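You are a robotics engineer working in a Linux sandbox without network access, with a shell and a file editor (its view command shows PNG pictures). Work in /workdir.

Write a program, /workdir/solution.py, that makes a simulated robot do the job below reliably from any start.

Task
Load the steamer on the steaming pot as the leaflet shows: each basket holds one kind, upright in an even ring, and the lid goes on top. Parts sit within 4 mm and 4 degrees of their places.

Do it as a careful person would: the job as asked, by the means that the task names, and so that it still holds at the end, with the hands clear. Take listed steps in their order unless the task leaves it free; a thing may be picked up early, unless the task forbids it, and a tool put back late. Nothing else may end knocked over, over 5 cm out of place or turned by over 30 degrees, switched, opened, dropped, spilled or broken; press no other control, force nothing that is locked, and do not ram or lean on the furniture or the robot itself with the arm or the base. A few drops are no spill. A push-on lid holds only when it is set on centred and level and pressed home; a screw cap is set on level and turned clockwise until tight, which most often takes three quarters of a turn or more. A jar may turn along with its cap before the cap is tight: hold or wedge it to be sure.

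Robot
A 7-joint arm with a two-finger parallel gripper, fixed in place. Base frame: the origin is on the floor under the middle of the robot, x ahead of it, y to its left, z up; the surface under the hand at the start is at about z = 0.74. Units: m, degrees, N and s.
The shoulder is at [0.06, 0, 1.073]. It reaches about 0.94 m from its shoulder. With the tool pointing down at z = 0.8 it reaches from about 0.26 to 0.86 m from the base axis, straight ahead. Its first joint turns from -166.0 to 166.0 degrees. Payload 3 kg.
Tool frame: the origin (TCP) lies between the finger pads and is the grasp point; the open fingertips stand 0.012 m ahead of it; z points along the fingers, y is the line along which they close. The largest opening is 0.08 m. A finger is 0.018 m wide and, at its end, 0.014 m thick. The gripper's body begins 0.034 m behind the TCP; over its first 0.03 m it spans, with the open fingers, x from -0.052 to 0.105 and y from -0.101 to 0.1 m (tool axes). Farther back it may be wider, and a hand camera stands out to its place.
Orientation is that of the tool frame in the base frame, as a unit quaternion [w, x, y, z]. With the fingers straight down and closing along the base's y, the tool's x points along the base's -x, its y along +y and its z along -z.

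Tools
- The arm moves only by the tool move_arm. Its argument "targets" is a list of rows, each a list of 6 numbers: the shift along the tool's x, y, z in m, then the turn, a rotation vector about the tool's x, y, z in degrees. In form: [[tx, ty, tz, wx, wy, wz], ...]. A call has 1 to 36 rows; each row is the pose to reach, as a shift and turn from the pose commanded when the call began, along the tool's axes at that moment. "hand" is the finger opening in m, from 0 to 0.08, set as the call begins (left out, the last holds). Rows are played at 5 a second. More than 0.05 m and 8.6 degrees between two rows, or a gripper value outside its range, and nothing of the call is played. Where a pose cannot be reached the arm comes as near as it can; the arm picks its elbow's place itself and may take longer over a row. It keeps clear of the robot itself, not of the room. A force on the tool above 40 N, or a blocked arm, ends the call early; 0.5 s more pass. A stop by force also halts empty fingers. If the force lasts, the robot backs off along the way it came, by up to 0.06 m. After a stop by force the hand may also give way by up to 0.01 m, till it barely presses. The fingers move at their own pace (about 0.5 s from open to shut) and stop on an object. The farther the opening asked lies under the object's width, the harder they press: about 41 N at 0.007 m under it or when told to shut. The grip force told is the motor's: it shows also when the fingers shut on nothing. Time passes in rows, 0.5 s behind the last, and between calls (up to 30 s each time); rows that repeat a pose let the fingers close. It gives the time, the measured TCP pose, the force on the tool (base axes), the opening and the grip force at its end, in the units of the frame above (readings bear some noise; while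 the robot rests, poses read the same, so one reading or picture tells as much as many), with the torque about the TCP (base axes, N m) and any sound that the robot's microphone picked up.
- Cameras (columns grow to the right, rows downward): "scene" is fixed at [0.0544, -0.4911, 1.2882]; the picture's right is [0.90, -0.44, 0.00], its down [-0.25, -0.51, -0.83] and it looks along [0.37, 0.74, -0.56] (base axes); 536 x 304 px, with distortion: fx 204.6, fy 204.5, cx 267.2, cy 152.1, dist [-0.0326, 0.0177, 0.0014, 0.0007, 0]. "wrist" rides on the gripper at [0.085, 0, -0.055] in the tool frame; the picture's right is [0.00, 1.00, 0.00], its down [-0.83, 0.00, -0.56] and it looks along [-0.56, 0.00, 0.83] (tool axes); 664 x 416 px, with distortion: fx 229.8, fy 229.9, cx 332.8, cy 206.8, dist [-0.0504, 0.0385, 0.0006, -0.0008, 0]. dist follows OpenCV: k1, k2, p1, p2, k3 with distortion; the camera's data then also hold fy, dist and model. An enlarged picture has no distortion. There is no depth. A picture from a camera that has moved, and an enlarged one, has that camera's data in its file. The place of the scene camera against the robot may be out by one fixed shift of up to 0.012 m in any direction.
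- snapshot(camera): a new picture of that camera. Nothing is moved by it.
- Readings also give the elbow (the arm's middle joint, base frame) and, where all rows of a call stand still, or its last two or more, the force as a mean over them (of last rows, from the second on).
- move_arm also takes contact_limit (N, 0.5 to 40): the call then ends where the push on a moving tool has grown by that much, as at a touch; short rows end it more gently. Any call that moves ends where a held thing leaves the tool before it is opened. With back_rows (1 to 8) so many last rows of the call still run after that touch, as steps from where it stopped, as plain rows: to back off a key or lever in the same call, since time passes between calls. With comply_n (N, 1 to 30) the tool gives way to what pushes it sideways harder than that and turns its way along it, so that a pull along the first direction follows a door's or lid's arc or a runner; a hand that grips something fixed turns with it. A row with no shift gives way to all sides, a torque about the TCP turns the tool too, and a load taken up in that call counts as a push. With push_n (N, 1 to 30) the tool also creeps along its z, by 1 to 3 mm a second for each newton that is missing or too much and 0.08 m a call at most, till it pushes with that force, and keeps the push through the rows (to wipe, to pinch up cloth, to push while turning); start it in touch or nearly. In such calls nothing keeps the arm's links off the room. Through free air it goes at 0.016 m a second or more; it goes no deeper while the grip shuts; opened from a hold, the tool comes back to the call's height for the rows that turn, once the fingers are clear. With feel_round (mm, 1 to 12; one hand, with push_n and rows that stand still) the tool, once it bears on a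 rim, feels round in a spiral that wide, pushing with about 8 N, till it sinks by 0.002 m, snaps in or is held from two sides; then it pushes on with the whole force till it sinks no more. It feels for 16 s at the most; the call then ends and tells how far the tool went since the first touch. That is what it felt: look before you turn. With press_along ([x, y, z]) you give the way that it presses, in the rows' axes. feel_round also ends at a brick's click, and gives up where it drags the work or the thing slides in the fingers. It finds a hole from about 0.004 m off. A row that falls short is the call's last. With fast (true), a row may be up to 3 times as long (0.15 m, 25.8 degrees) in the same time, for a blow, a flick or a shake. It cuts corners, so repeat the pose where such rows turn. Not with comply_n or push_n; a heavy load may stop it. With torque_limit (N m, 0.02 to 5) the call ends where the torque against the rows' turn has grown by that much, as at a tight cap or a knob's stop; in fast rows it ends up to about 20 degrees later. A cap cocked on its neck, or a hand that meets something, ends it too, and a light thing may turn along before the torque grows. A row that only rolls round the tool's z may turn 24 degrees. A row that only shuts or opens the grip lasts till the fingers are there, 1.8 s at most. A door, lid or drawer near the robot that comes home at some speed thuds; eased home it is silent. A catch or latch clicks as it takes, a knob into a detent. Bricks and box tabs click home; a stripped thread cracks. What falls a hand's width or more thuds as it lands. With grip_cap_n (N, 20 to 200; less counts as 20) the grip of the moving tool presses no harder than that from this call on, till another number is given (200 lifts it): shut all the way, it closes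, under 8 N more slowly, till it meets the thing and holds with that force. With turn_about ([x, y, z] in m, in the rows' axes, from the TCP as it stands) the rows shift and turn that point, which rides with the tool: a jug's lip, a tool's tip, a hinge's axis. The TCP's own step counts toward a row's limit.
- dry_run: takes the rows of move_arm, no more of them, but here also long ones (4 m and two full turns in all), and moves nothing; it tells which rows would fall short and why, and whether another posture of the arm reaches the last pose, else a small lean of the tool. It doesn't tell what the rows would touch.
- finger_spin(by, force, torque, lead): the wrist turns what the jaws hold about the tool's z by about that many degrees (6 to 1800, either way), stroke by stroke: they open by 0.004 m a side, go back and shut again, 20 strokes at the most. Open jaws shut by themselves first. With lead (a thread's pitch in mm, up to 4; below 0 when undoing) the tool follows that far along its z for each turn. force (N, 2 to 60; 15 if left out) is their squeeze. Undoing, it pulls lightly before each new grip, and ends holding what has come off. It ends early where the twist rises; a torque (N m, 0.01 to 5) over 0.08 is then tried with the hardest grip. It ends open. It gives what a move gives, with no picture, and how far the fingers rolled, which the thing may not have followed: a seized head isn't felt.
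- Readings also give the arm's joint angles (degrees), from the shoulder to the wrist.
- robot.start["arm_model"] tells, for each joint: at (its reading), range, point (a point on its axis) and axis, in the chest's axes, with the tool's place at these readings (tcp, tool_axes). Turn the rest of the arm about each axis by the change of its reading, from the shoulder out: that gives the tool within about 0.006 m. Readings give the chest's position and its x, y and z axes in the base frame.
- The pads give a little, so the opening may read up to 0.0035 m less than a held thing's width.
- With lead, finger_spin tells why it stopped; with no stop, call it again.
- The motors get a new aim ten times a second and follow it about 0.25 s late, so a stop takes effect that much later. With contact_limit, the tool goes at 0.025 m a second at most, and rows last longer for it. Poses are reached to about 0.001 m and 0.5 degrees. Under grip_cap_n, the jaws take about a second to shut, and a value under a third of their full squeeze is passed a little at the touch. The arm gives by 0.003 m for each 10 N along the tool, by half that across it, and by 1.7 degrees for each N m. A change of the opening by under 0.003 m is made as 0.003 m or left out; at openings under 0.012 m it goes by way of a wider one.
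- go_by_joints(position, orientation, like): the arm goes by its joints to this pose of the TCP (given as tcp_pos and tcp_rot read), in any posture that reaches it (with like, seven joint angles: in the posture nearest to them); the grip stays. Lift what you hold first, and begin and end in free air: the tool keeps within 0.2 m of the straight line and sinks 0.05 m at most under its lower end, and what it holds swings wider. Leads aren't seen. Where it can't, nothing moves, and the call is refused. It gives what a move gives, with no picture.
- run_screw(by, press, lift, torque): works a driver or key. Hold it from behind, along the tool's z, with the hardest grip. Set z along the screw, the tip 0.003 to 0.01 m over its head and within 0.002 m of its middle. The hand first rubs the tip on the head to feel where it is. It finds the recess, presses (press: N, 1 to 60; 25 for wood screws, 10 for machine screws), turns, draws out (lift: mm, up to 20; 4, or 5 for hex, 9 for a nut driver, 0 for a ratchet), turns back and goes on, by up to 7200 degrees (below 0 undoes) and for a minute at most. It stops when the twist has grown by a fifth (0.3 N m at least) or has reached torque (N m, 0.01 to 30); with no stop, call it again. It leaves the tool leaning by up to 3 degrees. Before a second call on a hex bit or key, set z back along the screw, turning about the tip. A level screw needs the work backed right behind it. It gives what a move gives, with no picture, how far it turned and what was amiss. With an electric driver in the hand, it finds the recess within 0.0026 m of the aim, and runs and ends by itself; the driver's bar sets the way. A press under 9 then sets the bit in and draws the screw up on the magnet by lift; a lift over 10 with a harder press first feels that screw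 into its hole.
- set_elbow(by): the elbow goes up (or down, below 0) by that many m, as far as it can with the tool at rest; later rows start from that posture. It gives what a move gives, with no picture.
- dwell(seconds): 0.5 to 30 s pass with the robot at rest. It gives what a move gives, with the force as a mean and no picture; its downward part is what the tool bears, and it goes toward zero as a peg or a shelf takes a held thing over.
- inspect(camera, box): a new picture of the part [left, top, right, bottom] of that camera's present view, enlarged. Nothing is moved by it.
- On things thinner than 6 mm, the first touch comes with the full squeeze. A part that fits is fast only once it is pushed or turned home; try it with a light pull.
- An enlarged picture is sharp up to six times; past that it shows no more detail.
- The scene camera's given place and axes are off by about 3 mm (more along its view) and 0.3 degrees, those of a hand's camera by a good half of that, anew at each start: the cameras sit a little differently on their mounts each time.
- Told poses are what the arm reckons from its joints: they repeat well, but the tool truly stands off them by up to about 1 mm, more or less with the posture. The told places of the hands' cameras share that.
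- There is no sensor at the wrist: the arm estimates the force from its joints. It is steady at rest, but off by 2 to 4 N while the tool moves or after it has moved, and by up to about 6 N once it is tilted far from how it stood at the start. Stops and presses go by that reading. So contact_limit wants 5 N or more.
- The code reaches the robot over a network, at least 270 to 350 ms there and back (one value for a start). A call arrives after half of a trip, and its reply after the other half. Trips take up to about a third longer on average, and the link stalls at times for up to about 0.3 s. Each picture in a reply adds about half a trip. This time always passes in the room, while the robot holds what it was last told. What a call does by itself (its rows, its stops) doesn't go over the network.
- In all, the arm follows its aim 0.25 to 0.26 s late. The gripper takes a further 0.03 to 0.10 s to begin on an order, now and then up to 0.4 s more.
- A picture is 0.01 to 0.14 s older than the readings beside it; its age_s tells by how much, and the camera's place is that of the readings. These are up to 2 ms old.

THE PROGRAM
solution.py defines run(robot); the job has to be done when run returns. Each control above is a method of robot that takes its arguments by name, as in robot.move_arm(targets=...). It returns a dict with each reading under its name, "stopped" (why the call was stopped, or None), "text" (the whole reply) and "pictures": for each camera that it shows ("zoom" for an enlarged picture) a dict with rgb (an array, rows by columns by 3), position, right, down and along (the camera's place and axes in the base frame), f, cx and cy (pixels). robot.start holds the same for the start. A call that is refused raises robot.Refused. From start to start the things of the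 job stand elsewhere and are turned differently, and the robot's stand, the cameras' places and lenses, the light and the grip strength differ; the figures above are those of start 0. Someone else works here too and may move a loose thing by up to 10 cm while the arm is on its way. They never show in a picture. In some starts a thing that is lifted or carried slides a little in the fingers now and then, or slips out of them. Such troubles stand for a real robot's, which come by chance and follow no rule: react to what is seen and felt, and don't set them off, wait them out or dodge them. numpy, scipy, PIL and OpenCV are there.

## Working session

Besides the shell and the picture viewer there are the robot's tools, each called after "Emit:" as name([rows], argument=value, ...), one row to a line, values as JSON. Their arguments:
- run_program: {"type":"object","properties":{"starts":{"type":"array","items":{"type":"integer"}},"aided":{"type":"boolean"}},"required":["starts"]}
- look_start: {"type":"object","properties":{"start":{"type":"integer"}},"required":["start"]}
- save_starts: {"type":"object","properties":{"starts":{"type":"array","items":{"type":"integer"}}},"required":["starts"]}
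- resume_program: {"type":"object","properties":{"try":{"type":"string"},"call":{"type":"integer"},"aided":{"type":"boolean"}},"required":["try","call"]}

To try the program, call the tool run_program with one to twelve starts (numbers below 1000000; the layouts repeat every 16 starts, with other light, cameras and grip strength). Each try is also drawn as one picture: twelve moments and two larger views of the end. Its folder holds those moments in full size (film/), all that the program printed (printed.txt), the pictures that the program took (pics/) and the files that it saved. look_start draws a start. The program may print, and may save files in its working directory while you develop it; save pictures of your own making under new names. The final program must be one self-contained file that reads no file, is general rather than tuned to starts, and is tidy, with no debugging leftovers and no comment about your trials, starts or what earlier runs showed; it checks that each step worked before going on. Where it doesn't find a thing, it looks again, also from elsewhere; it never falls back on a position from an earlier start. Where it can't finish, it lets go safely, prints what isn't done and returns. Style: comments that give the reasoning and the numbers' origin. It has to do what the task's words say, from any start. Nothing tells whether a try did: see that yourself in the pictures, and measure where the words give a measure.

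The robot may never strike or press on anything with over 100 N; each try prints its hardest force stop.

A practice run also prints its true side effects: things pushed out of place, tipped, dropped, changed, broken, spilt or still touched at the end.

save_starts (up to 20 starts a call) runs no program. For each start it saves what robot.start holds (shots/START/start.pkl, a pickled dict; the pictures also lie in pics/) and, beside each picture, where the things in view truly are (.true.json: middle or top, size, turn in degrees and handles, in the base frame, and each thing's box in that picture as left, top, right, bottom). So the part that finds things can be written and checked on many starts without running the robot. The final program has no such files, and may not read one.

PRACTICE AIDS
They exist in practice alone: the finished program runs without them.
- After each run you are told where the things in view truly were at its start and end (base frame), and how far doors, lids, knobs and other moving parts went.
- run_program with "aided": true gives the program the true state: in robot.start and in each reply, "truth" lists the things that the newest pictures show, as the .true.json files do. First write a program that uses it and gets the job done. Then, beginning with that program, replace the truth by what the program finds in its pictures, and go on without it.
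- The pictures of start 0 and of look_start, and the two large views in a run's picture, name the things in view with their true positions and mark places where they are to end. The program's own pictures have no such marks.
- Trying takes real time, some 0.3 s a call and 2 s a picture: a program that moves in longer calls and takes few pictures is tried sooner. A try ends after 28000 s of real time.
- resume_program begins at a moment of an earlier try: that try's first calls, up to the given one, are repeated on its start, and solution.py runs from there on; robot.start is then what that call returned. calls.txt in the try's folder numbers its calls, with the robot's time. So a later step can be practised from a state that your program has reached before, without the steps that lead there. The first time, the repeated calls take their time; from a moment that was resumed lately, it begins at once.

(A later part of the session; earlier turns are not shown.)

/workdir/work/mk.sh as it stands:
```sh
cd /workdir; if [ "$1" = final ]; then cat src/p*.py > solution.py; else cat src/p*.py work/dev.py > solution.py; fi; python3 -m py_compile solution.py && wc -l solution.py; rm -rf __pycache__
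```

Emit:
run_program(starts=[101,91,51,95,60,83,100,96])

```text
start 101: the program ran to its end; ended at 1463 s after 823 calls; force stops 1, the hardest at 40 N; side effects: none; picture: runs/058_start101/film.png
truly, at the start (base frame, m): steaming pot middle [0.351, 0.384, 0.77], turned -48.0 degrees; bamboo basket middle [0.246, 0.588, 0.768], turned -46.0 degrees; white bun middle [0.693, 0.331, 0.756], turned 91.0 degrees; white bun middle [0.656, 0.175, 0.766], turned 163.0 degrees; white bun middle [0.606, 0.226, 0.766], turned 119.0 degrees; white bun middle [0.268, 0.218, 0.756], turned -159.0 degrees; bamboo basket middle [0.133, 0.809, 0.768], turned 26.0 degrees; round green dumpling middle [0.364, 0.206, 0.764], turned -64.0 degrees; round green dumpling middle [0.193, 0.32, 0.754], turned 27.0 degrees; round green dumpling middle [0.472, 0.097, 0.764], turned 18.0 degrees; round green dumpling middle [0.482, 0.264, 0.764], turned -140.0 degrees; bamboo basket middle [0.127, 0.445, 0.768], turned 41.0 degrees; open yellow dumpling middle [0.592, 0.319, 0.765], turned -173.0 degrees; open yellow dumpling middle [0.758, 0.17, 0.755], turned 115.0 degrees; open yellow dumpling middle [0.473, 0.376, 0.755], turned -130.0 degrees; open yellow dumpling middle [0.411, 0.038, 0.755], turned -158.0 degrees
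truly, at the end (base frame, m): steaming pot middle [0.351, 0.384, 0.77], turned -48.0 degrees; bamboo basket middle [0.351, 0.385, 0.82], turned -48.0 degrees; bamboo basket middle [0.352, 0.384, 0.916], turned -49.0 degrees; bamboo basket middle [0.351, 0.384, 0.868], turned -49.0 degrees; bamboo lid middle [0.351, 0.384, 0.965], turned -60.0 degrees; leaflet middle [0.536, 0.627, 0.873], turned -44.0 degrees
At basket 1: the yellow dumpling slipped out of the fingers; looking again.
The steamer is loaded.
real 1209

start 91: the program ran to its end; ended at 1189 s after 660 calls; force stops 0; side effects: none; picture: runs/058_start91/film.png
truly, at the start (base frame, m): steaming pot middle [0.465, 0.346, 0.77], turned -42.0 degrees; bamboo basket middle [0.369, 0.533, 0.768], turned -47.0 degrees; white bun middle [0.787, 0.053, 0.756], turned -165.0 degrees; white bun middle [0.687, 0.116, 0.766], turned -88.0 degrees; white bun middle [0.568, 0.13, 0.766], turned -9.0 degrees; white bun middle [0.655, 0.038, 0.766], turned -8.0 degrees; bamboo basket middle [0.29, 0.743, 0.768], turned 69.0 degrees; round green dumpling middle [0.823, 0.315, 0.754], turned -84.0 degrees; round green dumpling middle [0.343, 0.235, 0.754], turned 103.0 degrees; round green dumpling middle [0.81, 0.126, 0.759], turned 179.0 degrees; round green dumpling middle [0.679, 0.253, 0.764], turned 145.0 degrees; bamboo basket middle [0.231, 0.414, 0.768], turned 42.0 degrees; open yellow dumpling middle [0.75, 0.299, 0.755], turned -56.0 degrees; open yellow dumpling middle [0.708, -0.051, 0.755], turned 179.0 degrees; open yellow dumpling middle [0.396, 0.182, 0.755], turned 5.0 degrees; open yellow dumpling middle [0.536, -0.006, 0.755], turned 131.0 degrees
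truly, at the end (base frame, m): steaming pot middle [0.465, 0.346, 0.77], turned -42.0 degrees; bamboo basket middle [0.463, 0.346, 0.82], turned -41.0 degrees; bamboo basket middle [0.466, 0.346, 0.916], turned 138.0 degrees; bamboo basket middle [0.466, 0.345, 0.868], turned -42.0 degrees; bamboo lid middle [0.466, 0.347, 0.965], turned -32.0 degrees; leaflet middle [0.657, 0.573, 0.873], turned -39.0 degrees
The steamer is loaded.
real 989

start 51: the program ran to its end; ended at 1540 s after 820 calls; force stops 0; side effects: none; picture: runs/058_start51/film.png
truly, at the start (base frame, m): steaming pot middle [0.432, 0.476, 0.77], turned -45.0 degrees; bamboo basket middle [0.33, 0.65, 0.768], turned -43.0 degrees; white bun middle [0.596, 0.404, 0.766], turned -51.0 degrees; white bun middle [0.618, 0.198, 0.766], turned 75.0 degrees; white bun middle [0.707, 0.164, 0.761], turned -65.0 degrees; white bun middle [0.701, 0.08, 0.756], turned -48.0 degrees; bamboo basket middle [0.225, 0.848, 0.768], turned 102.0 degrees; round green dumpling middle [0.843, 0.226, 0.754], turned -165.0 degrees; round green dumpling middle [0.503, 0.346, 0.764], turned -89.0 degrees; round green dumpling middle [0.433, 0.274, 0.764], turned -79.0 degrees; round green dumpling middle [0.765, 0.459, 0.754], turned -162.0 degrees; bamboo basket middle [0.187, 0.518, 0.768], turned 36.0 degrees; open yellow dumpling middle [0.687, 0.324, 0.765], turned -103.0 degrees; open yellow dumpling middle [0.704, 0.261, 0.765], turned 2.0 degrees; open yellow dumpling middle [0.632, 0.029, 0.755], turned 153.0 degrees; open yellow dumpling middle [0.471, 0.123, 0.755], turned -61.0 degrees
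truly, at the end (base frame, m): steaming pot middle [0.492, 0.555, 0.77], turned -44.0 degrees; bamboo basket middle [0.491, 0.555, 0.82], turned -46.0 degrees; bamboo basket middle [0.492, 0.555, 0.916], turned 136.0 degrees; bamboo basket middle [0.493, 0.554, 0.868], turned -44.0 degrees; bamboo lid middle [0.492, 0.554, 0.965], turned 144.0 degrees; leaflet middle [0.611, 0.72, 0.873], turned -47.0 degrees
At basket 1: the pot is not where it was; looking again.
At basket 1: the pot's rim does not show clearly; looking again.
The steamer is loaded.
real 1248

start 95: the program ran to its end; ended at 1423 s after 806 calls; force stops 0; side effects: none; picture: runs/058_start95/film.png
truly, at the start (base frame, m): steaming pot middle [0.494, 0.461, 0.77], turned -42.0 degrees; bamboo basket middle [0.404, 0.644, 0.768], turned -41.0 degrees; white bun middle [0.6, 0.251, 0.766], turned -165.0 degrees; white bun middle [0.668, 0.287, 0.766], turned -166.0 degrees; white bun middle [0.687, 0.025, 0.756], turned 12.0 degrees; white bun middle [0.8, 0.132, 0.756], turned -177.0 degrees; bamboo basket middle [0.294, 0.834, 0.768], turned -132.0 degrees; round green dumpling middle [0.806, 0.345, 0.759], turned -111.0 degrees; round green dumpling middle [0.57, 0.314, 0.764], turned -125.0 degrees; round green dumpling middle [0.609, 0.069, 0.754], turned -47.0 degrees; round green dumpling middle [0.454, 0.238, 0.754], turned 123.0 degrees; bamboo basket middle [0.265, 0.513, 0.768], turned 35.0 degrees; open yellow dumpling middle [0.623, 0.458, 0.755], turned 45.0 degrees; open yellow dumpling middle [0.785, 0.263, 0.765], turned -27.0 degrees; open yellow dumpling middle [0.514, 0.166, 0.755], turned 95.0 degrees; open yellow dumpling middle [0.678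, 0.161, 0.765], turned 63.0 degrees
truly, at the end (base frame, m): steaming pot middle [0.493, 0.461, 0.77], turned -42.0 degrees; bamboo basket middle [0.491, 0.461, 0.82], turned -43.0 degrees; bamboo basket middle [0.495, 0.461, 0.916], turned -41.0 degrees; bamboo basket middle [0.494, 0.462, 0.868], turned -42.0 degrees; bamboo lid middle [0.495, 0.462, 0.965], turned -135.0 degrees; leaflet middle [0.721, 0.617, 0.873], turned -43.0 degrees; square board middle [0.668, 0.266, 0.745], turned -45.0 degrees
At the ring of 4 green dumplings: the arm stopped: stopped in row 7: the force on the tool changed by as much as was asked; the commanded pose now lies on the row's line, as far along as the tool got; looking again.
The steamer is loaded.
real 1194

start 60: the program ran to its end; ended at 2196 s after 1025 calls; force stops 0; side effects: none; picture: runs/058_start60/film.png
truly, at the start (base frame, m): steaming pot middle [0.439, 0.474, 0.77], turned -41.0 degrees; bamboo basket middle [0.338, 0.641, 0.768], turned -40.0 degrees; white bun middle [0.468, 0.135, 0.756], turned 29.0 degrees; white bun middle [0.549, 0.395, 0.766], turned 16.0 degrees; white bun middle [0.623, 0.08, 0.761], turned -118.0 degrees; white bun middle [0.76, 0.452, 0.756], turned -7.0 degrees; bamboo basket middle [0.235, 0.838, 0.768], turned 47.0 degrees; round green dumpling middle [0.631, 0.199, 0.764], turned -91.0 degrees; round green dumpling middle [0.53, 0.105, 0.759], turned 133.0 degrees; round green dumpling middle [0.478, 0.308, 0.764], turned 151.0 degrees; round green dumpling middle [0.36, 0.24, 0.754], turned 142.0 degrees; bamboo basket middle [0.194, 0.513, 0.768], turned 35.0 degrees; open yellow dumpling middle [0.759, 0.279, 0.765], turned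 -67.0 degrees; open yellow dumpling middle [0.439, 0.264, 0.765], turned 36.0 degrees; open yellow dumpling middle [0.713, 0.109, 0.755], turned 41.0 degrees; open yellow dumpling middle [0.663, 0.375, 0.765], turned -138.0 degrees
truly, at the end (base frame, m): steaming pot middle [0.439, 0.474, 0.77], turned -41.0 degrees; bamboo basket middle [0.44, 0.475, 0.82], turned -41.0 degrees; bamboo basket middle [0.44, 0.475, 0.916], turned -40.0 degrees; bamboo basket middle [0.438, 0.474, 0.868], turned -41.0 degrees; open yellow dumpling middle [0.481, 0.472, 0.915], turned -39.0 degrees; open yellow dumpling middle [0.455, 0.513, 0.915], turned 4.0 degrees; open yellow dumpling middle [0.409, 0.501, 0.915], turned -88.0 degrees; open yellow dumpling middle [0.522, 0.535, 0.756], turned -73.0 degrees; bamboo lid middle [0.009, 0.658, 0.769], turned 100.0 degrees; leaflet middle [0.61, 0.702, 0.873], turned -35.0 degrees; square board middle [0.598, 0.265, 0.745], turned -45.0 degrees
At the ring of 5 yellow dumplings: the yellow dumpling slipped out of the fingers; looking again.
At the ring of 5 yellow dumplings: no yellow dumpling is to be had; looking again.
At the ring of 5 yellow dumplings: no yellow dumpling is to be had; looking again.
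At the ring of 5 yellow dumplings: no yellow dumpling is to be had; looking again.
At the ring of 5 yellow dumplings: no yellow dumpling is to be had; looking again.
At the ring of 5 yellow dumplings: no yellow dumpling is to be had; looking again.
At the ring of 5 yellow dumplings: no yellow dumpling is to be had; looking again.
At the ring of 5 yellow dumplings: no yellow dumpling is to be had; looking again.
, place in pairs})])
    ~~~~~~~~~~^^^^^^^^^^^^^^^^^^^^^^^^^^^^^^^^^^^^^^^^^^^^^^^^^^^^^^^^^^^^^^^^^^^^^^
  File "solution.py", line 2010, in fetch
    raise Setback(f"no {kind.name} is to be had")
          ~~~~~~~^^^^^^^^^^^^^^^^^^^^^^^^^^^^^^^^
  File "solution.py", line 2199, in g
    r=f(*a,**k); after(r,*a,**k); return r
                 ~~~~~^^^^^^^^^^
  File "solution.py", line 2223, in _sb
    if _state['sb']>_state.get('maxsb',8): raise RuntimeError('too many setbacks')
                                           ^^^^^^^^^^^^^^^^^^^^^^^^^^^^^^^^^^^^^^^
RuntimeError: too many setbacks

real 2026

start 83: the program ran to its end; ended at 1208 s after 684 calls; force stops 0; side effects: none; picture: runs/058_start83/film.png
truly, at the start (base frame, m): steaming pot middle [0.432, 0.476, 0.77], turned -45.0 degrees; bamboo basket middle [0.33, 0.65, 0.768], turned -43.0 degrees; white bun middle [0.596, 0.404, 0.766], turned -51.0 degrees; white bun middle [0.618, 0.198, 0.766], turned 75.0 degrees; white bun middle [0.707, 0.164, 0.761], turned -65.0 degrees; white bun middle [0.701, 0.08, 0.756], turned -48.0 degrees; bamboo basket middle [0.224, 0.848, 0.768], turned 102.0 degrees; round green dumpling middle [0.843, 0.227, 0.754], turned -165.0 degrees; round green dumpling middle [0.503, 0.347, 0.764], turned -89.0 degrees; round green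 dumpling middle [0.433, 0.274, 0.764], turned -79.0 degrees; round green dumpling middle [0.765, 0.46, 0.754], turned -162.0 degrees; bamboo basket middle [0.187, 0.518, 0.768], turned 36.0 degrees; open yellow dumpling middle [0.687, 0.324, 0.765], turned -103.0 degrees; open yellow dumpling middle [0.703, 0.261, 0.765], turned 2.0 degrees; open yellow dumpling middle [0.632, 0.029, 0.755], turned 153.0 degrees; open yellow dumpling middle [0.471, 0.123, 0.755], turned -61.0 degrees
truly, at the end (base frame, m): steaming pot middle [0.432, 0.476, 0.77], turned -45.0 degrees; bamboo basket middle [0.432, 0.476, 0.82], turned -45.0 degrees; bamboo basket middle [0.432, 0.476, 0.916], turned 135.0 degrees; bamboo basket middle [0.432, 0.475, 0.868], turned -45.0 degrees; bamboo lid middle [0.432, 0.476, 0.965], turned 144.0 degrees; leaflet middle [0.61, 0.72, 0.873], turned -47.0 degrees
The steamer is loaded.
real 986

start 100: the program ran to its end; ended at 1114 s after 601 calls; force stops 0; side effects: none; picture: runs/058_start100/film.png
truly, at the start (base frame, m): steaming pot middle [0.321, 0.399, 0.77], turned -46.0 degrees; bamboo basket middle [0.242, 0.593, 0.768], turned -48.0 degrees; white bun middle [0.48, 0.275, 0.766], turned -102.0 degrees; white bun middle [0.41, 0.057, 0.756], turned -23.0 degrees; white bun middle [0.261, 0.219, 0.756], turned -43.0 degrees; white bun middle [0.37, 0.113, 0.756], turned -57.0 degrees; bamboo basket middle [0.18, 0.852, 0.768], turned 25.0 degrees; round green dumpling middle [0.62, 0.253, 0.764], turned 94.0 degrees; round green dumpling middle [0.556, 0.318, 0.764], turned 80.0 degrees; round green dumpling middle [0.358, 0.192, 0.764], turned -138.0 degrees; round green dumpling middle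 [0.181, 0.324, 0.754], turned -52.0 degrees; bamboo basket middle [0.074, 0.482, 0.768], turned 34.0 degrees; open yellow dumpling middle [0.673, 0.434, 0.755], turned 30.0 degrees; open yellow dumpling middle [0.452, 0.108, 0.765], turned -50.0 degrees; open yellow dumpling middle [0.543, 0.184, 0.765], turned 170.0 degrees; open yellow dumpling middle [0.312, 0.141, 0.755], turned 67.0 degrees
truly, at the end (base frame, m): steaming pot middle [0.321, 0.399, 0.77], turned -46.0 degrees; bamboo basket middle [0.321, 0.399, 0.82], turned -46.0 degrees; bamboo basket middle [0.322, 0.402, 0.916], turned -46.0 degrees; bamboo basket middle [0.321, 0.399, 0.868], turned -46.0 degrees; bamboo lid middle [0.322, 0.401, 0.965], turned 21.0 degrees; leaflet middle [0.495, 0.64, 0.873], turned -42.0 degrees
The steamer is loaded.
real 924

start 96: the program ran to its end; ended at 1439 s after 788 calls; force stops 0; side effects: none; picture: runs/058_start96/film.png
truly, at the start (base frame, m): steaming pot middle [0.58, 0.03, 0.77], turned -90.0 degrees; bamboo basket middle [0.65, 0.23, 0.768], turned -93.0 degrees; white bun middle [0.702, -0.085, 0.762], turned -111.0 degrees; white bun middle [0.839, -0.243, 0.756], turned -92.0 degrees; white bun middle [0.637, -0.334, 0.766], turned -18.0 degrees; white bun middle [0.417, 0.045, 0.756], turned 104.0 degrees; bamboo basket middle [0.75, 0.429, 0.768], turned -103.0 degrees; round green dumpling middle [0.611, -0.109, 0.764], turned 98.0 degrees; round green dumpling middle [0.459, -0.152, 0.764], turned -125.0 degrees; round green dumpling middle [0.506, -0.403, 0.754], turned 149.0 degrees; round green dumpling middle [0.374, -0.155, 0.754], turned 163.0 degrees; bamboo basket middle [0.45, 0.225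, 0.768], turned -10.0 degrees; open yellow dumpling middle [0.431, -0.349, 0.765], turned 13.0 degrees; open yellow dumpling middle [0.74, -0.198, 0.756], turned 90.0 degrees; open yellow dumpling middle [0.727, 0.06, 0.755], turned 168.0 degrees; open yellow dumpling middle [0.769, -0.274, 0.755], turned -147.0 degrees
truly, at the end (base frame, m): steaming pot middle [0.58, 0.03, 0.77], turned -90.0 degrees; bamboo basket middle [0.58, 0.03, 0.82], turned -90.0 degrees; bamboo basket middle [0.58, 0.03, 0.916], turned -90.0 degrees; bamboo basket middle [0.58, 0.029, 0.868], turned -90.0 degrees; bamboo lid middle [0.58, 0.03, 0.965], turned -94.0 degrees; leaflet middle [0.888, 0.086, 0.873], turned -95.0 degrees
At the lid: the lid slipped out of the fingers; looking again.
The steamer is loaded.
real 1187
```

```bash
cd /workdir; grep -h ' took yellow' runs/058_*/dev.txt | sed 's/.*Fs //; s/ mid.*//' | awk '{printf "%s | ", $0} END{print ""}'; echo; grep -n 'SETBACK\|STOP\|stopped\|SOUND' runs/058_*/dev.txt | cut -c1-220 | head -50
```

```text
29.7/0.88  | 29.4/0.82  | 29.4/1.12  | 29.4/1.05  | 28.8/1.02  | 28.6/1.15  | 29.8/2.42  | 29.1/1.20  | 29.2/0.73 29.4/0.70 28.6/1.22  | 29.2/1.15  | 29.8/2.70  | 28.9/0.80  | 28.9/1.77  | 29.2/0.88  | 29.6/1.05  | 29.6/0.47 28.7/0.88  | 29.0/1.12  | 29.4/0.57 28.6/1.10  | 29.4/0.70  | 29.8/1.60  | 29.2/0.95  | 29.4/1.28  | 28.9/0.88  | 29.1/1.48  | 29.4/1.05  | 29.2/1.02  | 29.6/0.82  | 29.6/1.05  | 28.9/1.48  | 29.2/1.15  | 29.3/0.78  | 29.5/0.98  | 29.3/1.28  | 29.5/0.85  | 29.0/1.32  | 29.3/1.35  | 29.6/0.90  | 29.1/1.57  | 29.3/0.70  | 29.0/1.27  | 29.3/1.40  | 29.6/1.30  | 29.6/2.55  | 29.6/2.55  | 28.9/0.88  | 29.3/1.25  | 29.3/0.35 28.9/1.40  | 29.3/0.30 28.5/1.25  | 28.9/1.12  | 29.9/1.93  | 29.3/0.90  | 29.6/0.77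  | 29.4/0.62  | 28.3/1.53  | 29.6/0.82  | 29.0/1.18  | 29.6/1.92  | 29.1/1.02  | 

runs/058_start100/dev.txt:11: 149.4 c76 p28 stopped stopped in row 1: the held thing left the tool; the commande F 0.9 gap 0.0297
runs/058_start100/dev.txt:46: 372.4 c201 p60 stopped stopped in row 1: the held thing left the tool; the commande F 1.0 gap 0.04
runs/058_start100/dev.txt:86: 581.8 c316 p95 stopped stopped in row 1: the held thing left the tool; the commande F 0.8 gap 0.0358
runs/058_start100/dev.txt:96: 638.9 c349 p103 stopped stopped in row 1: the held thing left the tool; the commande F 0.3 gap 0.0361
runs/058_start100/dev.txt:154: 969.8 c528 p156 stopped stopped in row 1: the held thing left the tool; the commande F 0.9 gap 0.0288
runs/058_start101/dev.txt:11: 149.4 c82 p28 stopped stopped in row 4: the held thing left the tool; the commande F 0.0 gap 0.0287
runs/058_start101/dev.txt:12: 153.7 c85 p29 SETBACK the yellow dumpling slipped out of the fingers ag 1.00
runs/058_start101/dev.txt:33: 383.9 c214 p66 stopped stopped in row 1: the force on the tool passed its limit at  F 0.0 gap 0.0292
runs/058_start101/dev.txt:59: 545.1 c309 p90 stopped stopped in row 1: the held thing left the tool; the commande F 0.6 gap 0.0394
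runs/058_start101/dev.txt:78: 663.5 c375 p108 stopped stopped in row 1: the held thing left the tool; the commande F 1.0 gap 0.0399
runs/058_start101/dev.txt:114: 872.5 c491 p140 stopped stopped in row 1: the held thing left the tool; the commande F 0.8 gap 0.0359
runs/058_start101/dev.txt:186:1310.6 c738 p208 stopped stopped in row 1: the held thing left the tool; the commande F 0.9 gap 0.0296
runs/058_start51/dev.txt:17: 188.4 c102 p32 SETBACK the pot is not where it was ag 0.06
runs/058_start51/dev.txt:19: 300.1 c156 p52 SETBACK the pot's rim does not show clearly ag 0.00
runs/058_start51/dev.txt:25: 434.9 c222 p75 stopped stopped in row 1: the held thing left the tool; the commande F 0.4 gap 0.0353
runs/058_start51/dev.txt:26: 443.2 c228 p75 stopped stopped in row 1: the held thing left the tool; the commande F 1.0 gap 0.0355
runs/058_start51/dev.txt:27: 451.3 c234 p75 stopped stopped in row 1: the held thing left the tool; the commande F 0.9 gap 0.0347
runs/058_start51/dev.txt:44: 546.2 c286 p89 stopped stopped in row 1: the held thing left the tool; the commande F 0.9 gap 0.0399
runs/058_start51/dev.txt:68: 722.9 c390 p110 stopped stopped in row 1: the held thing left the tool; the commande F 1.0 gap 0.0399
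runs/058_start51/dev.txt:78: 793.2 c431 p118 stopped stopped in row 1: the held thing left the tool; the commande F 0.2 gap 0.0395
runs/058_start51/dev.txt:127:1090.8 c591 p165 stopped stopped in row 1: the held thing left the tool; the commande F 0.5 gap 0.0359
runs/058_start60/dev.txt:74: 523.1 c306 p87 stopped stopped in row 1: the held thing left the tool; the commande F 0.9 gap 0.0289
runs/058_start60/dev.txt:91: 621.6 c362 p101 stopped stopped in row 1: the held thing left the tool; the commande F 0.9 gap 0.0359
runs/058_start60/dev.txt:115: 789.8 c468 p125 stopped stopped in row 1: the held thing left the tool; the commande F 0.7 gap 0.035
runs/058_start60/dev.txt:161:1040.3 c607 p164 SOUND "ow: [0.1649, 0.165, 1.335]\njoints allow a turn about the tool's z of: [170.0, -190.0]\nchest position: [-0.0, 0.0001, 1.0731]\nchest axes: [[1.0, 0.0, 0.0], [0.0, 1.0
runs/058_start60/dev.txt:162:1046.8 c609 p165 SETBACK the yellow dumpling slipped out of the fingers ag 1.00
runs/058_start60/dev.txt:168:1131.3 c651 p183 SETBACK the yellow dumpling leaves the hand no room ag 0.81
runs/058_start60/dev.txt:172:1182.2 c664 p187 stopped stopped in row 1: the held thing left the tool; the commande F 0.8 gap 0.0296
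runs/058_start60/dev.txt:189:1281.5 c715 p201 SETBACK the yellow dumpling leaves the hand no room ag 0.88
runs/058_start60/dev.txt:200:1376.8 c749 p211 SETBACK the yellow dumpling leaves the hand no room ag 0.90
runs/058_start60/dev.txt:201:1376.8 c749 p211 SETBACK no yellow dumpling is to be had ag 0.90
runs/058_start60/dev.txt:207:1488.2 c787 p228 SETBACK the yellow dumpling leaves the hand no room ag 0.81
runs/058_start60/dev.txt:208:1488.2 c787 p228 SETBACK no yellow dumpling is to be had ag 0.81
runs/058_start60/dev.txt:214:1607.4 c829 p246 SETBACK the yellow dumpling leaves the hand no room ag 0.90
runs/058_start60/dev.txt:215:1607.4 c829 p246 SETBACK no yellow dumpling is to be had ag 0.90
runs/058_start60/dev.txt:221:1729.3 c871 p264 SETBACK the yellow dumpling leaves the hand no room ag 0.81
runs/058_start60/dev.txt:222:1729.3 c871 p264 SETBACK no yellow dumpling is to be had ag 0.81
runs/058_start60/dev.txt:228:1845.4 c909 p281 SETBACK the yellow dumpling leaves the hand no room ag 0.86
runs/058_start60/dev.txt:229:1845.4 c909 p281 SETBACK no yellow dumpling is to be had ag 0.86
runs/058_start60/dev.txt:235:1966.1 c949 p299 SETBACK the yellow dumpling leaves the hand no room ag 0.82
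runs/058_start60/dev.txt:236:1966.1 c949 p299 SETBACK no yellow dumpling is to be had ag 0.82
runs/058_start60/dev.txt:242:2080.8 c987 p316 SETBACK the yellow dumpling leaves the hand no room ag 0.82
runs/058_start60/dev.txt:243:2080.8 c987 p316 SETBACK no yellow dumpling is to be had ag 0.82
runs/058_start60/dev.txt:249:2195.2 c1025 p333 SETBACK the yellow dumpling leaves the hand no room ag 0.85
runs/058_start60/dev.txt:250:2195.2 c1025 p333 SETBACK no yellow dumpling is to be had ag 0.85
runs/058_start83/dev.txt:98: 698.7 c405 p109 stopped stopped in row 1: the held thing left the tool; the commande F 0.9 gap 0.0345
runs/058_start83/dev.txt:113: 807.0 c466 p124 stopped stopped in row 1: the held thing left the tool; the commande F 0.8 gap 0.036
runs/058_start83/dev.txt:153:1021.2 c583 p161 stopped stopped in row 1: the held thing left the tool; the commande F 0.7 gap 0.0295
runs/058_start83/dev.txt:163:1071.9 c611 p169 stopped stopped in row 1: the held thing left the tool; the commande F 0.7 gap 0.029
runs/058_start83/dev.txt:173:1124.3 c639 p177 stopped stopped in row 1: the held thing left the tool; the commande F 0.8 gap 0.0293
```

View /workdir/runs/058_start60/film.png

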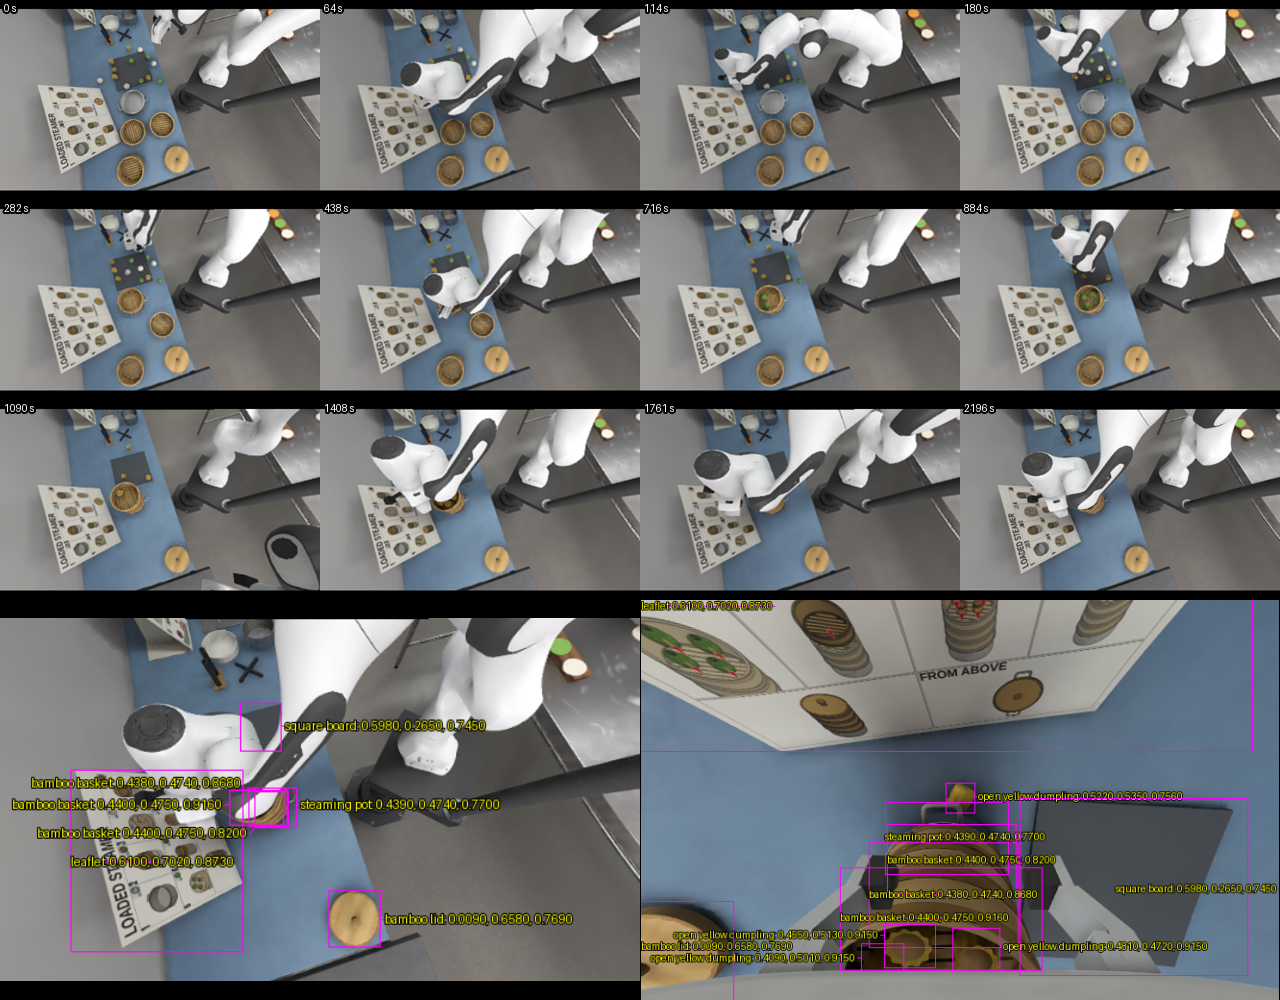

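```bash
cd /workdir && sed -n 150,168p runs/058_start60/dev.txt | cut -c1-330; echo; sed -n 160,162p runs/058_start60/dev.txt | grep SOUND | cut -c200-520; awk 'NR>=596 && NR<=612' runs/058_start60/calls.txt | cut -c1-200; echo; sed -n 5,40p runs/058_start101/dev.txt | cut -c1-300
```

```text
 982.5 c572 p156  confirm yellow ag 1.00
 992.8 c579 p156  took yellow [759.5 279.5 772.5 -33.1   0.    0. ] open 45 gap 29.2 F 1.5 Fs 29.2/1.02  mid [ 0.3 -0.   8.9] J [33.5, 54.8, -17.4, 71.1, 17.2, 56.6, 46.3]
 997.5 c581 p157  confirm basket+held ag 0.94
 997.5 c582 p158  held: mid [0.2 0.  8.7] axis [  0.1  -0.2 -57.3] yellow [479.9 472.9 964.8] tilt 0.3 turn 28.3 ag 0.86 F 1.7 
1006.1 c586 p158  let go [480.4 472.3 922.8  -4.4   0.    0. ] yellow [480.6 472.4 900.9] tilt 0.3 turn 28.4 
1013.6 c590 p160 measure basket [439.5 475.6 887.1] tilt 0.0 turn -39.8 ag 0.97 
1013.6 c590 p160 RING [0.2 0.3 1.4] t0
1022.6 c594 p162 measure yellow [696.9 331.3 749.5] tilt 0.0 turn 0.0 ag 0.99 
1026.0 c597 p163  confirm yellow ag 1.00
1029.9 c599 p164  confirm yellow ag 1.00
1040.3 c606 p164  took yellow [696.9 331.3 772.5  42.8   0.    0. ] open 45 gap 29.6 F 0.7 Fs 29.6/0.82  mid [-0.3 -0.   8.9] J [42.4, 47.9, -18.9, 84.4, 18.3, 50.5, -25.5]
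1040.3 c607 p164 SOUND "ow: [0.1649, 0.165, 1.335]\njoints allow a turn about the tool's z of: [170.0, -190.0]\nchest position: [-0.0, 0.0001, 1.0731]\nchest axes: [[1.0, 0.0, 0.0], [0.0, 1.0, 0.0], [0.0, 0.0, 1.0]]\nheard: thud"
1046.8 c609 p165 SETBACK the yellow dumpling slipped out of the fingers ag 1.00
1092.9 c641 p179 SURVEY h 739.8 mount [-1.8  0.3 -1.   0.8 -1.2  0.4] pot [438.8 475.2 739.8] tilt 0.0 turn -40.7  
   l(16,656)0.89 y(528,528)0.96 y(440,264)0.84 y(604,344)0.78 y(712,108)0.53 40299
1119.9 c647 p181 measure basket [439.6 475.6 887.2] tilt 0.0 turn -39.8 ag 0.93 
1119.9 c647 p181 RING [-0.2  0.3  1.5] t0
1131.3 c651 p183 measure yellow [536.7 539.9 755.1] tilt 89.3 turn 0.0 ag 0.81 
1131.3 c651 p183 SETBACK the yellow dumpling leaves the hand no room ag 0.81

[0.0, 0.0, 1.0]]\nheard: thud"
596 1026.0 s move_arm
597 1026.3 s inspect
598 1029.9 s move_arm
599 1030.2 s inspect
600 1031.8 s move_arm
601 1033.4 s move_arm
602 1034.7 s dwell
603 1035.9 s dwell
604 1037.2 s dwell
605 1038.5 s dwell
606 1040.3 s move_arm
607 1045.1 s move_arm
608 1045.5 s inspect
609 1046.8 s move_arm
610 1048.0 s move_arm
611 1049.5 s move_arm
612 1050.7 s move_arm

  98.0 c52 p24  confirm green  ag 1.00
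 108.5 c59 p24  took green  [482.  263.3 764.4  88.4   0.    0. ] open 52 gap 35.9 F 0.8 Fs 35.9/0.70  mid [-0.  0.  3.] J [23.9, 17.3, 7.4, 137.8, -5.7, 25.1, -52.0]
 117.5 c64 p24  let go [500.  232.  766.7  87.8   0.    0. ] green  [500.  232.2 750.9] tilt 0.5 turn -0.6 
 124.9 c69 p26 measure yellow [485.7 366.  753.2] tilt 88.6 turn 0.0 ag 0.97 
 137.2 c73 p27  confirm yellow ag 0.82
 141.2 c75 p28  confirm yellow ag 1.00
 149.4 c82 p28 stopped stopped in row 4: the held thing left the tool; the commande F 0.0 gap 0.0287
 153.7 c85 p29 SETBACK the yellow dumpling slipped out of the fingers ag 1.00
 235.7 c129 p49 SURVEY h 739.1 mount [-0.5 -0.  -0.8 -0.2  0.  -0.4] pot [351.5 383.8 739.1] tilt 0.0 turn -48.5  
   l(-48,560)0.89 b(248,588)0.86 b(128,448)0.82 b(136,812)0.76 w(656,176)0.87 w(604,224)0.86 w(688,328)0.81 w(268,224)0.70 g(472,96)0.93 g(500,232)0.93 g(364,204)0.92 g(196,320)0.74 y(488,364)0.99 y(592,316)0.73 y(308,164)0.70 y(756,168)0.61 y(412,36)0.61 44647
 245.0 c133 p51 measure green  [500.1 232.4 749.2] tilt 0.1 turn 0.0 ag 1.00 
 248.4 c136 p52  confirm green  ag 1.00
 252.4 c138 p53  confirm green  ag 1.00
 263.0 c145 p53  took green  [500.1 232.4 764.7  60.6   0.    0. ] open 52 gap 36.0 F 0.7 Fs 29.6/2.62 36.0/0.80  mid [0.4 0.  3. ] J [29.5, 17.3, -1.5, 137.7, 0.9, 25.0, -33.3]
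 271.9 c150 p53  let go [500.2 232.3 766.7  57.8   0.    0. ] green  [500.  232.1 750. ] tilt 0.2 turn -2.8 
 278.4 c154 p55 measure yellow [493.1 359.8 753.4] tilt 88.4 turn 0.0 ag 0.94 
 290.1 c158 p56  confirm yellow ag 0.86
 294.1 c160 p57  confirm yellow ag 1.00
 304.2 c167 p57  took yellow [484.2 367.4 758.6 -40.4  15.    0. ] open 45 gap 29.8 F 2.5 Fs 29.8/2.42  mid [0.8 0.  5.2] J [47.3, 27.9, -10.6, 120.1, 31.5, 39.9, 52.6]
 316.2 c172 p57  let go [564.6 134.  771.   74.7  15.    0. ] yellow [568.  145.6 766.1] tilt 88.4 turn 115.1 
 323.4 c176 p59 measure yellow [592.5 318.1 749.3] tilt 0.1 turn 0.0 ag 0.99 
 326.8 c179 p60  confirm yellow ag 0.97
 330.8 c181 p61  confirm yellow ag 1.00
 341.1 c189 p62  took yellow [592.6 318.1 772.3 -15.    0.    0. ] open 45 gap 29.1 F 0.4 Fs 29.1/1.20  mid [0.1 0.  9.5] J [46.9, 32.4, -16.6, 111.4, 14.7, 38.0, 35.9]
 350.8 c194 p62  let go [552.  312.  774.1 -27.6   0.    0. ] yellow [551.2 311.9 750.6] tilt 0.2 turn -12.8 
 364.4 c200 p64 measure yellow [302.3 165.8 739.3] tilt 0.1 turn 0.0 ag 0.89 
 369.6 c204 p65  confirm yellow ag 0.99
 373.7 c206 p66  confirm yellow ag 1.00
 383.9 c214 p66 stopped stopped in row 1: the force on the tool passed its limit at  F 0.0 gap 0.0292
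 400.6 c225 p66  took yellow [302.7 165.7 762.3 159.4  -5.    0. ] open 45 gap 28.6 F 1.4 Fs 29.2/0.73 29.4/0.70 28.6/1.22  mid [ 0.5 -0.   9.7] J [60.4, -5.8, -29.2, 172.2, 4.1, 16.0, -131.9]
 412.7 c231 p66  let go [492.4 -20.  764.3 177.3  -5.    0. ] yellow [492.  -19.7 740.7] tilt 0.2 turn 18.0 
 424.7 c236 p68 measure basket [247.8 587.5 738.5] tilt 0.0 turn 0.0 ag 0.96 
 429.8 c239 p69  confirm basket ag 0.90
 434.1 c241 p70  confirm basket ag 0.75
 439.2 c244 p70  took basket [313.4 549.6 779.5  60.    0.    0. ] open 30 gap 6.0 F 41.4 Fs  mid [-0.5 75.  16.7] J [56.0, 28.7, 9.4, 115.2, -7.8, 36.7, 10.6]
 442.4 c246 p71  confirm pot+held ag 1.00
```

```bash
cd /workdir && grep -l slipped runs/0[2-5]*/printed.txt | while read f; do echo "$(dirname $f | sed 's/runs.//'): $(grep slipped $f | sed 's/.*: the //; s/ slipped.*//' | tr '\n' ',')"; done | tr '\n' ' '; echo; ls -d runs/*start60 runs/*start101 runs/*start96; sed -n 33p runs/058_start101/dev.txt; sed -n 212,218p runs/058_start101/calls.txt
```

```text
020_start3: yellow dumpling, 021_start7: yellow dumpling, 023_start8: green dumpling,yellow dumpling,yellow dumpling, 024_start45: yellow dumpling,yellow dumpling, 024_start47: white bun, 025_start48: yellow dumpling, 025_start49: green dumpling,yellow dumpling, 025_start51: white bun, 025_start53: white bun, 025_start55: white bun,white bun, 025_start56: green dumpling, 025_start57: basket,yellow dumpling, 035_start51: yellow dumpling, 035_start53: basket, 035_start57: lid, 035_start59: basket,lid, 035_start61: yellow dumpling, 036_start69: basket,yellow dumpling, 036_start72: green dumpling, 036_start73: yellow dumpling, 036_start74: basket,basket,yellow dumpling, 036_start76: basket, 036_start77: basket,lid, 039_start79: yellow dumpling, 039_start81: lid,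 039_start84: yellow dumpling, 039_start88: white bun,green dumpling, 048_start100: basket,yellow dumpling, 048_start101: basket,yellow dumpling, 048_start93: lid, 048_start95: yellow dumpling, 048_start96: yellow dumpling, 048_start97: yellow dumpling, 055_start101: yellow dumpling,yellow dumpling,yellow dumpling, 055_start55: yellow dumpling, 055_start91: basket,basket,yellow dumpling, 058_start101: yellow dumpling, 058_start60: yellow dumpling, 058_start96: lid, 
runs/035_start60
runs/048_start101
runs/048_start96
runs/051_start101
runs/052_start101
runs/054_start101
runs/054_start60
runs/055_start101
runs/055_start60
runs/056_start101
runs/056_start60
runs/056_start96
runs/057_start101
runs/057_start60
runs/058_start101
runs/058_start60
runs/058_start96
 383.9 c214 p66 stopped stopped in row 1: the force on the tool passed its limit at  F 0.0 gap 0.0292
212 382.4 s dwell
213 383.9 s move_arm
214 385.0 s move_arm
215 386.4 s dwell
216 387.7 s dwell
217 389.0 s dwell
218 390.4 s dwell
```

```bash
cd /workdir && sh work/mk.sh final && awk 'length>100' solution.py | wc -l && python3 - <<'E'
import ast,re
s=open('solution.py').read(); t=ast.parse(s)
names=[n.name for n in ast.walk(t) if isinstance(n,(ast.FunctionDef,ast.ClassDef))]
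names+=[x.id for n in t.body if isinstance(n,ast.Assign) for tt in n.targets for x in ast.walk(tt) if isinstance(x,ast.Name)]
names+=[a.asname or a.name for n in t.body if isinstance(n,(ast.Import,ast.ImportFrom)) for a in n.names]
print([n for n in set(names) if len(re.findall(r'\b'+n+r'\b',s))<2])
print(re.findall(r'.*(?:open\(|truth|debug|TODO|start \d).*',s))
E
cp solution.py work/sol_059.py; rm -rf work/src_059; cp -r src work/src_059
```

```text
2181 solution.py
0
[]
[]
```

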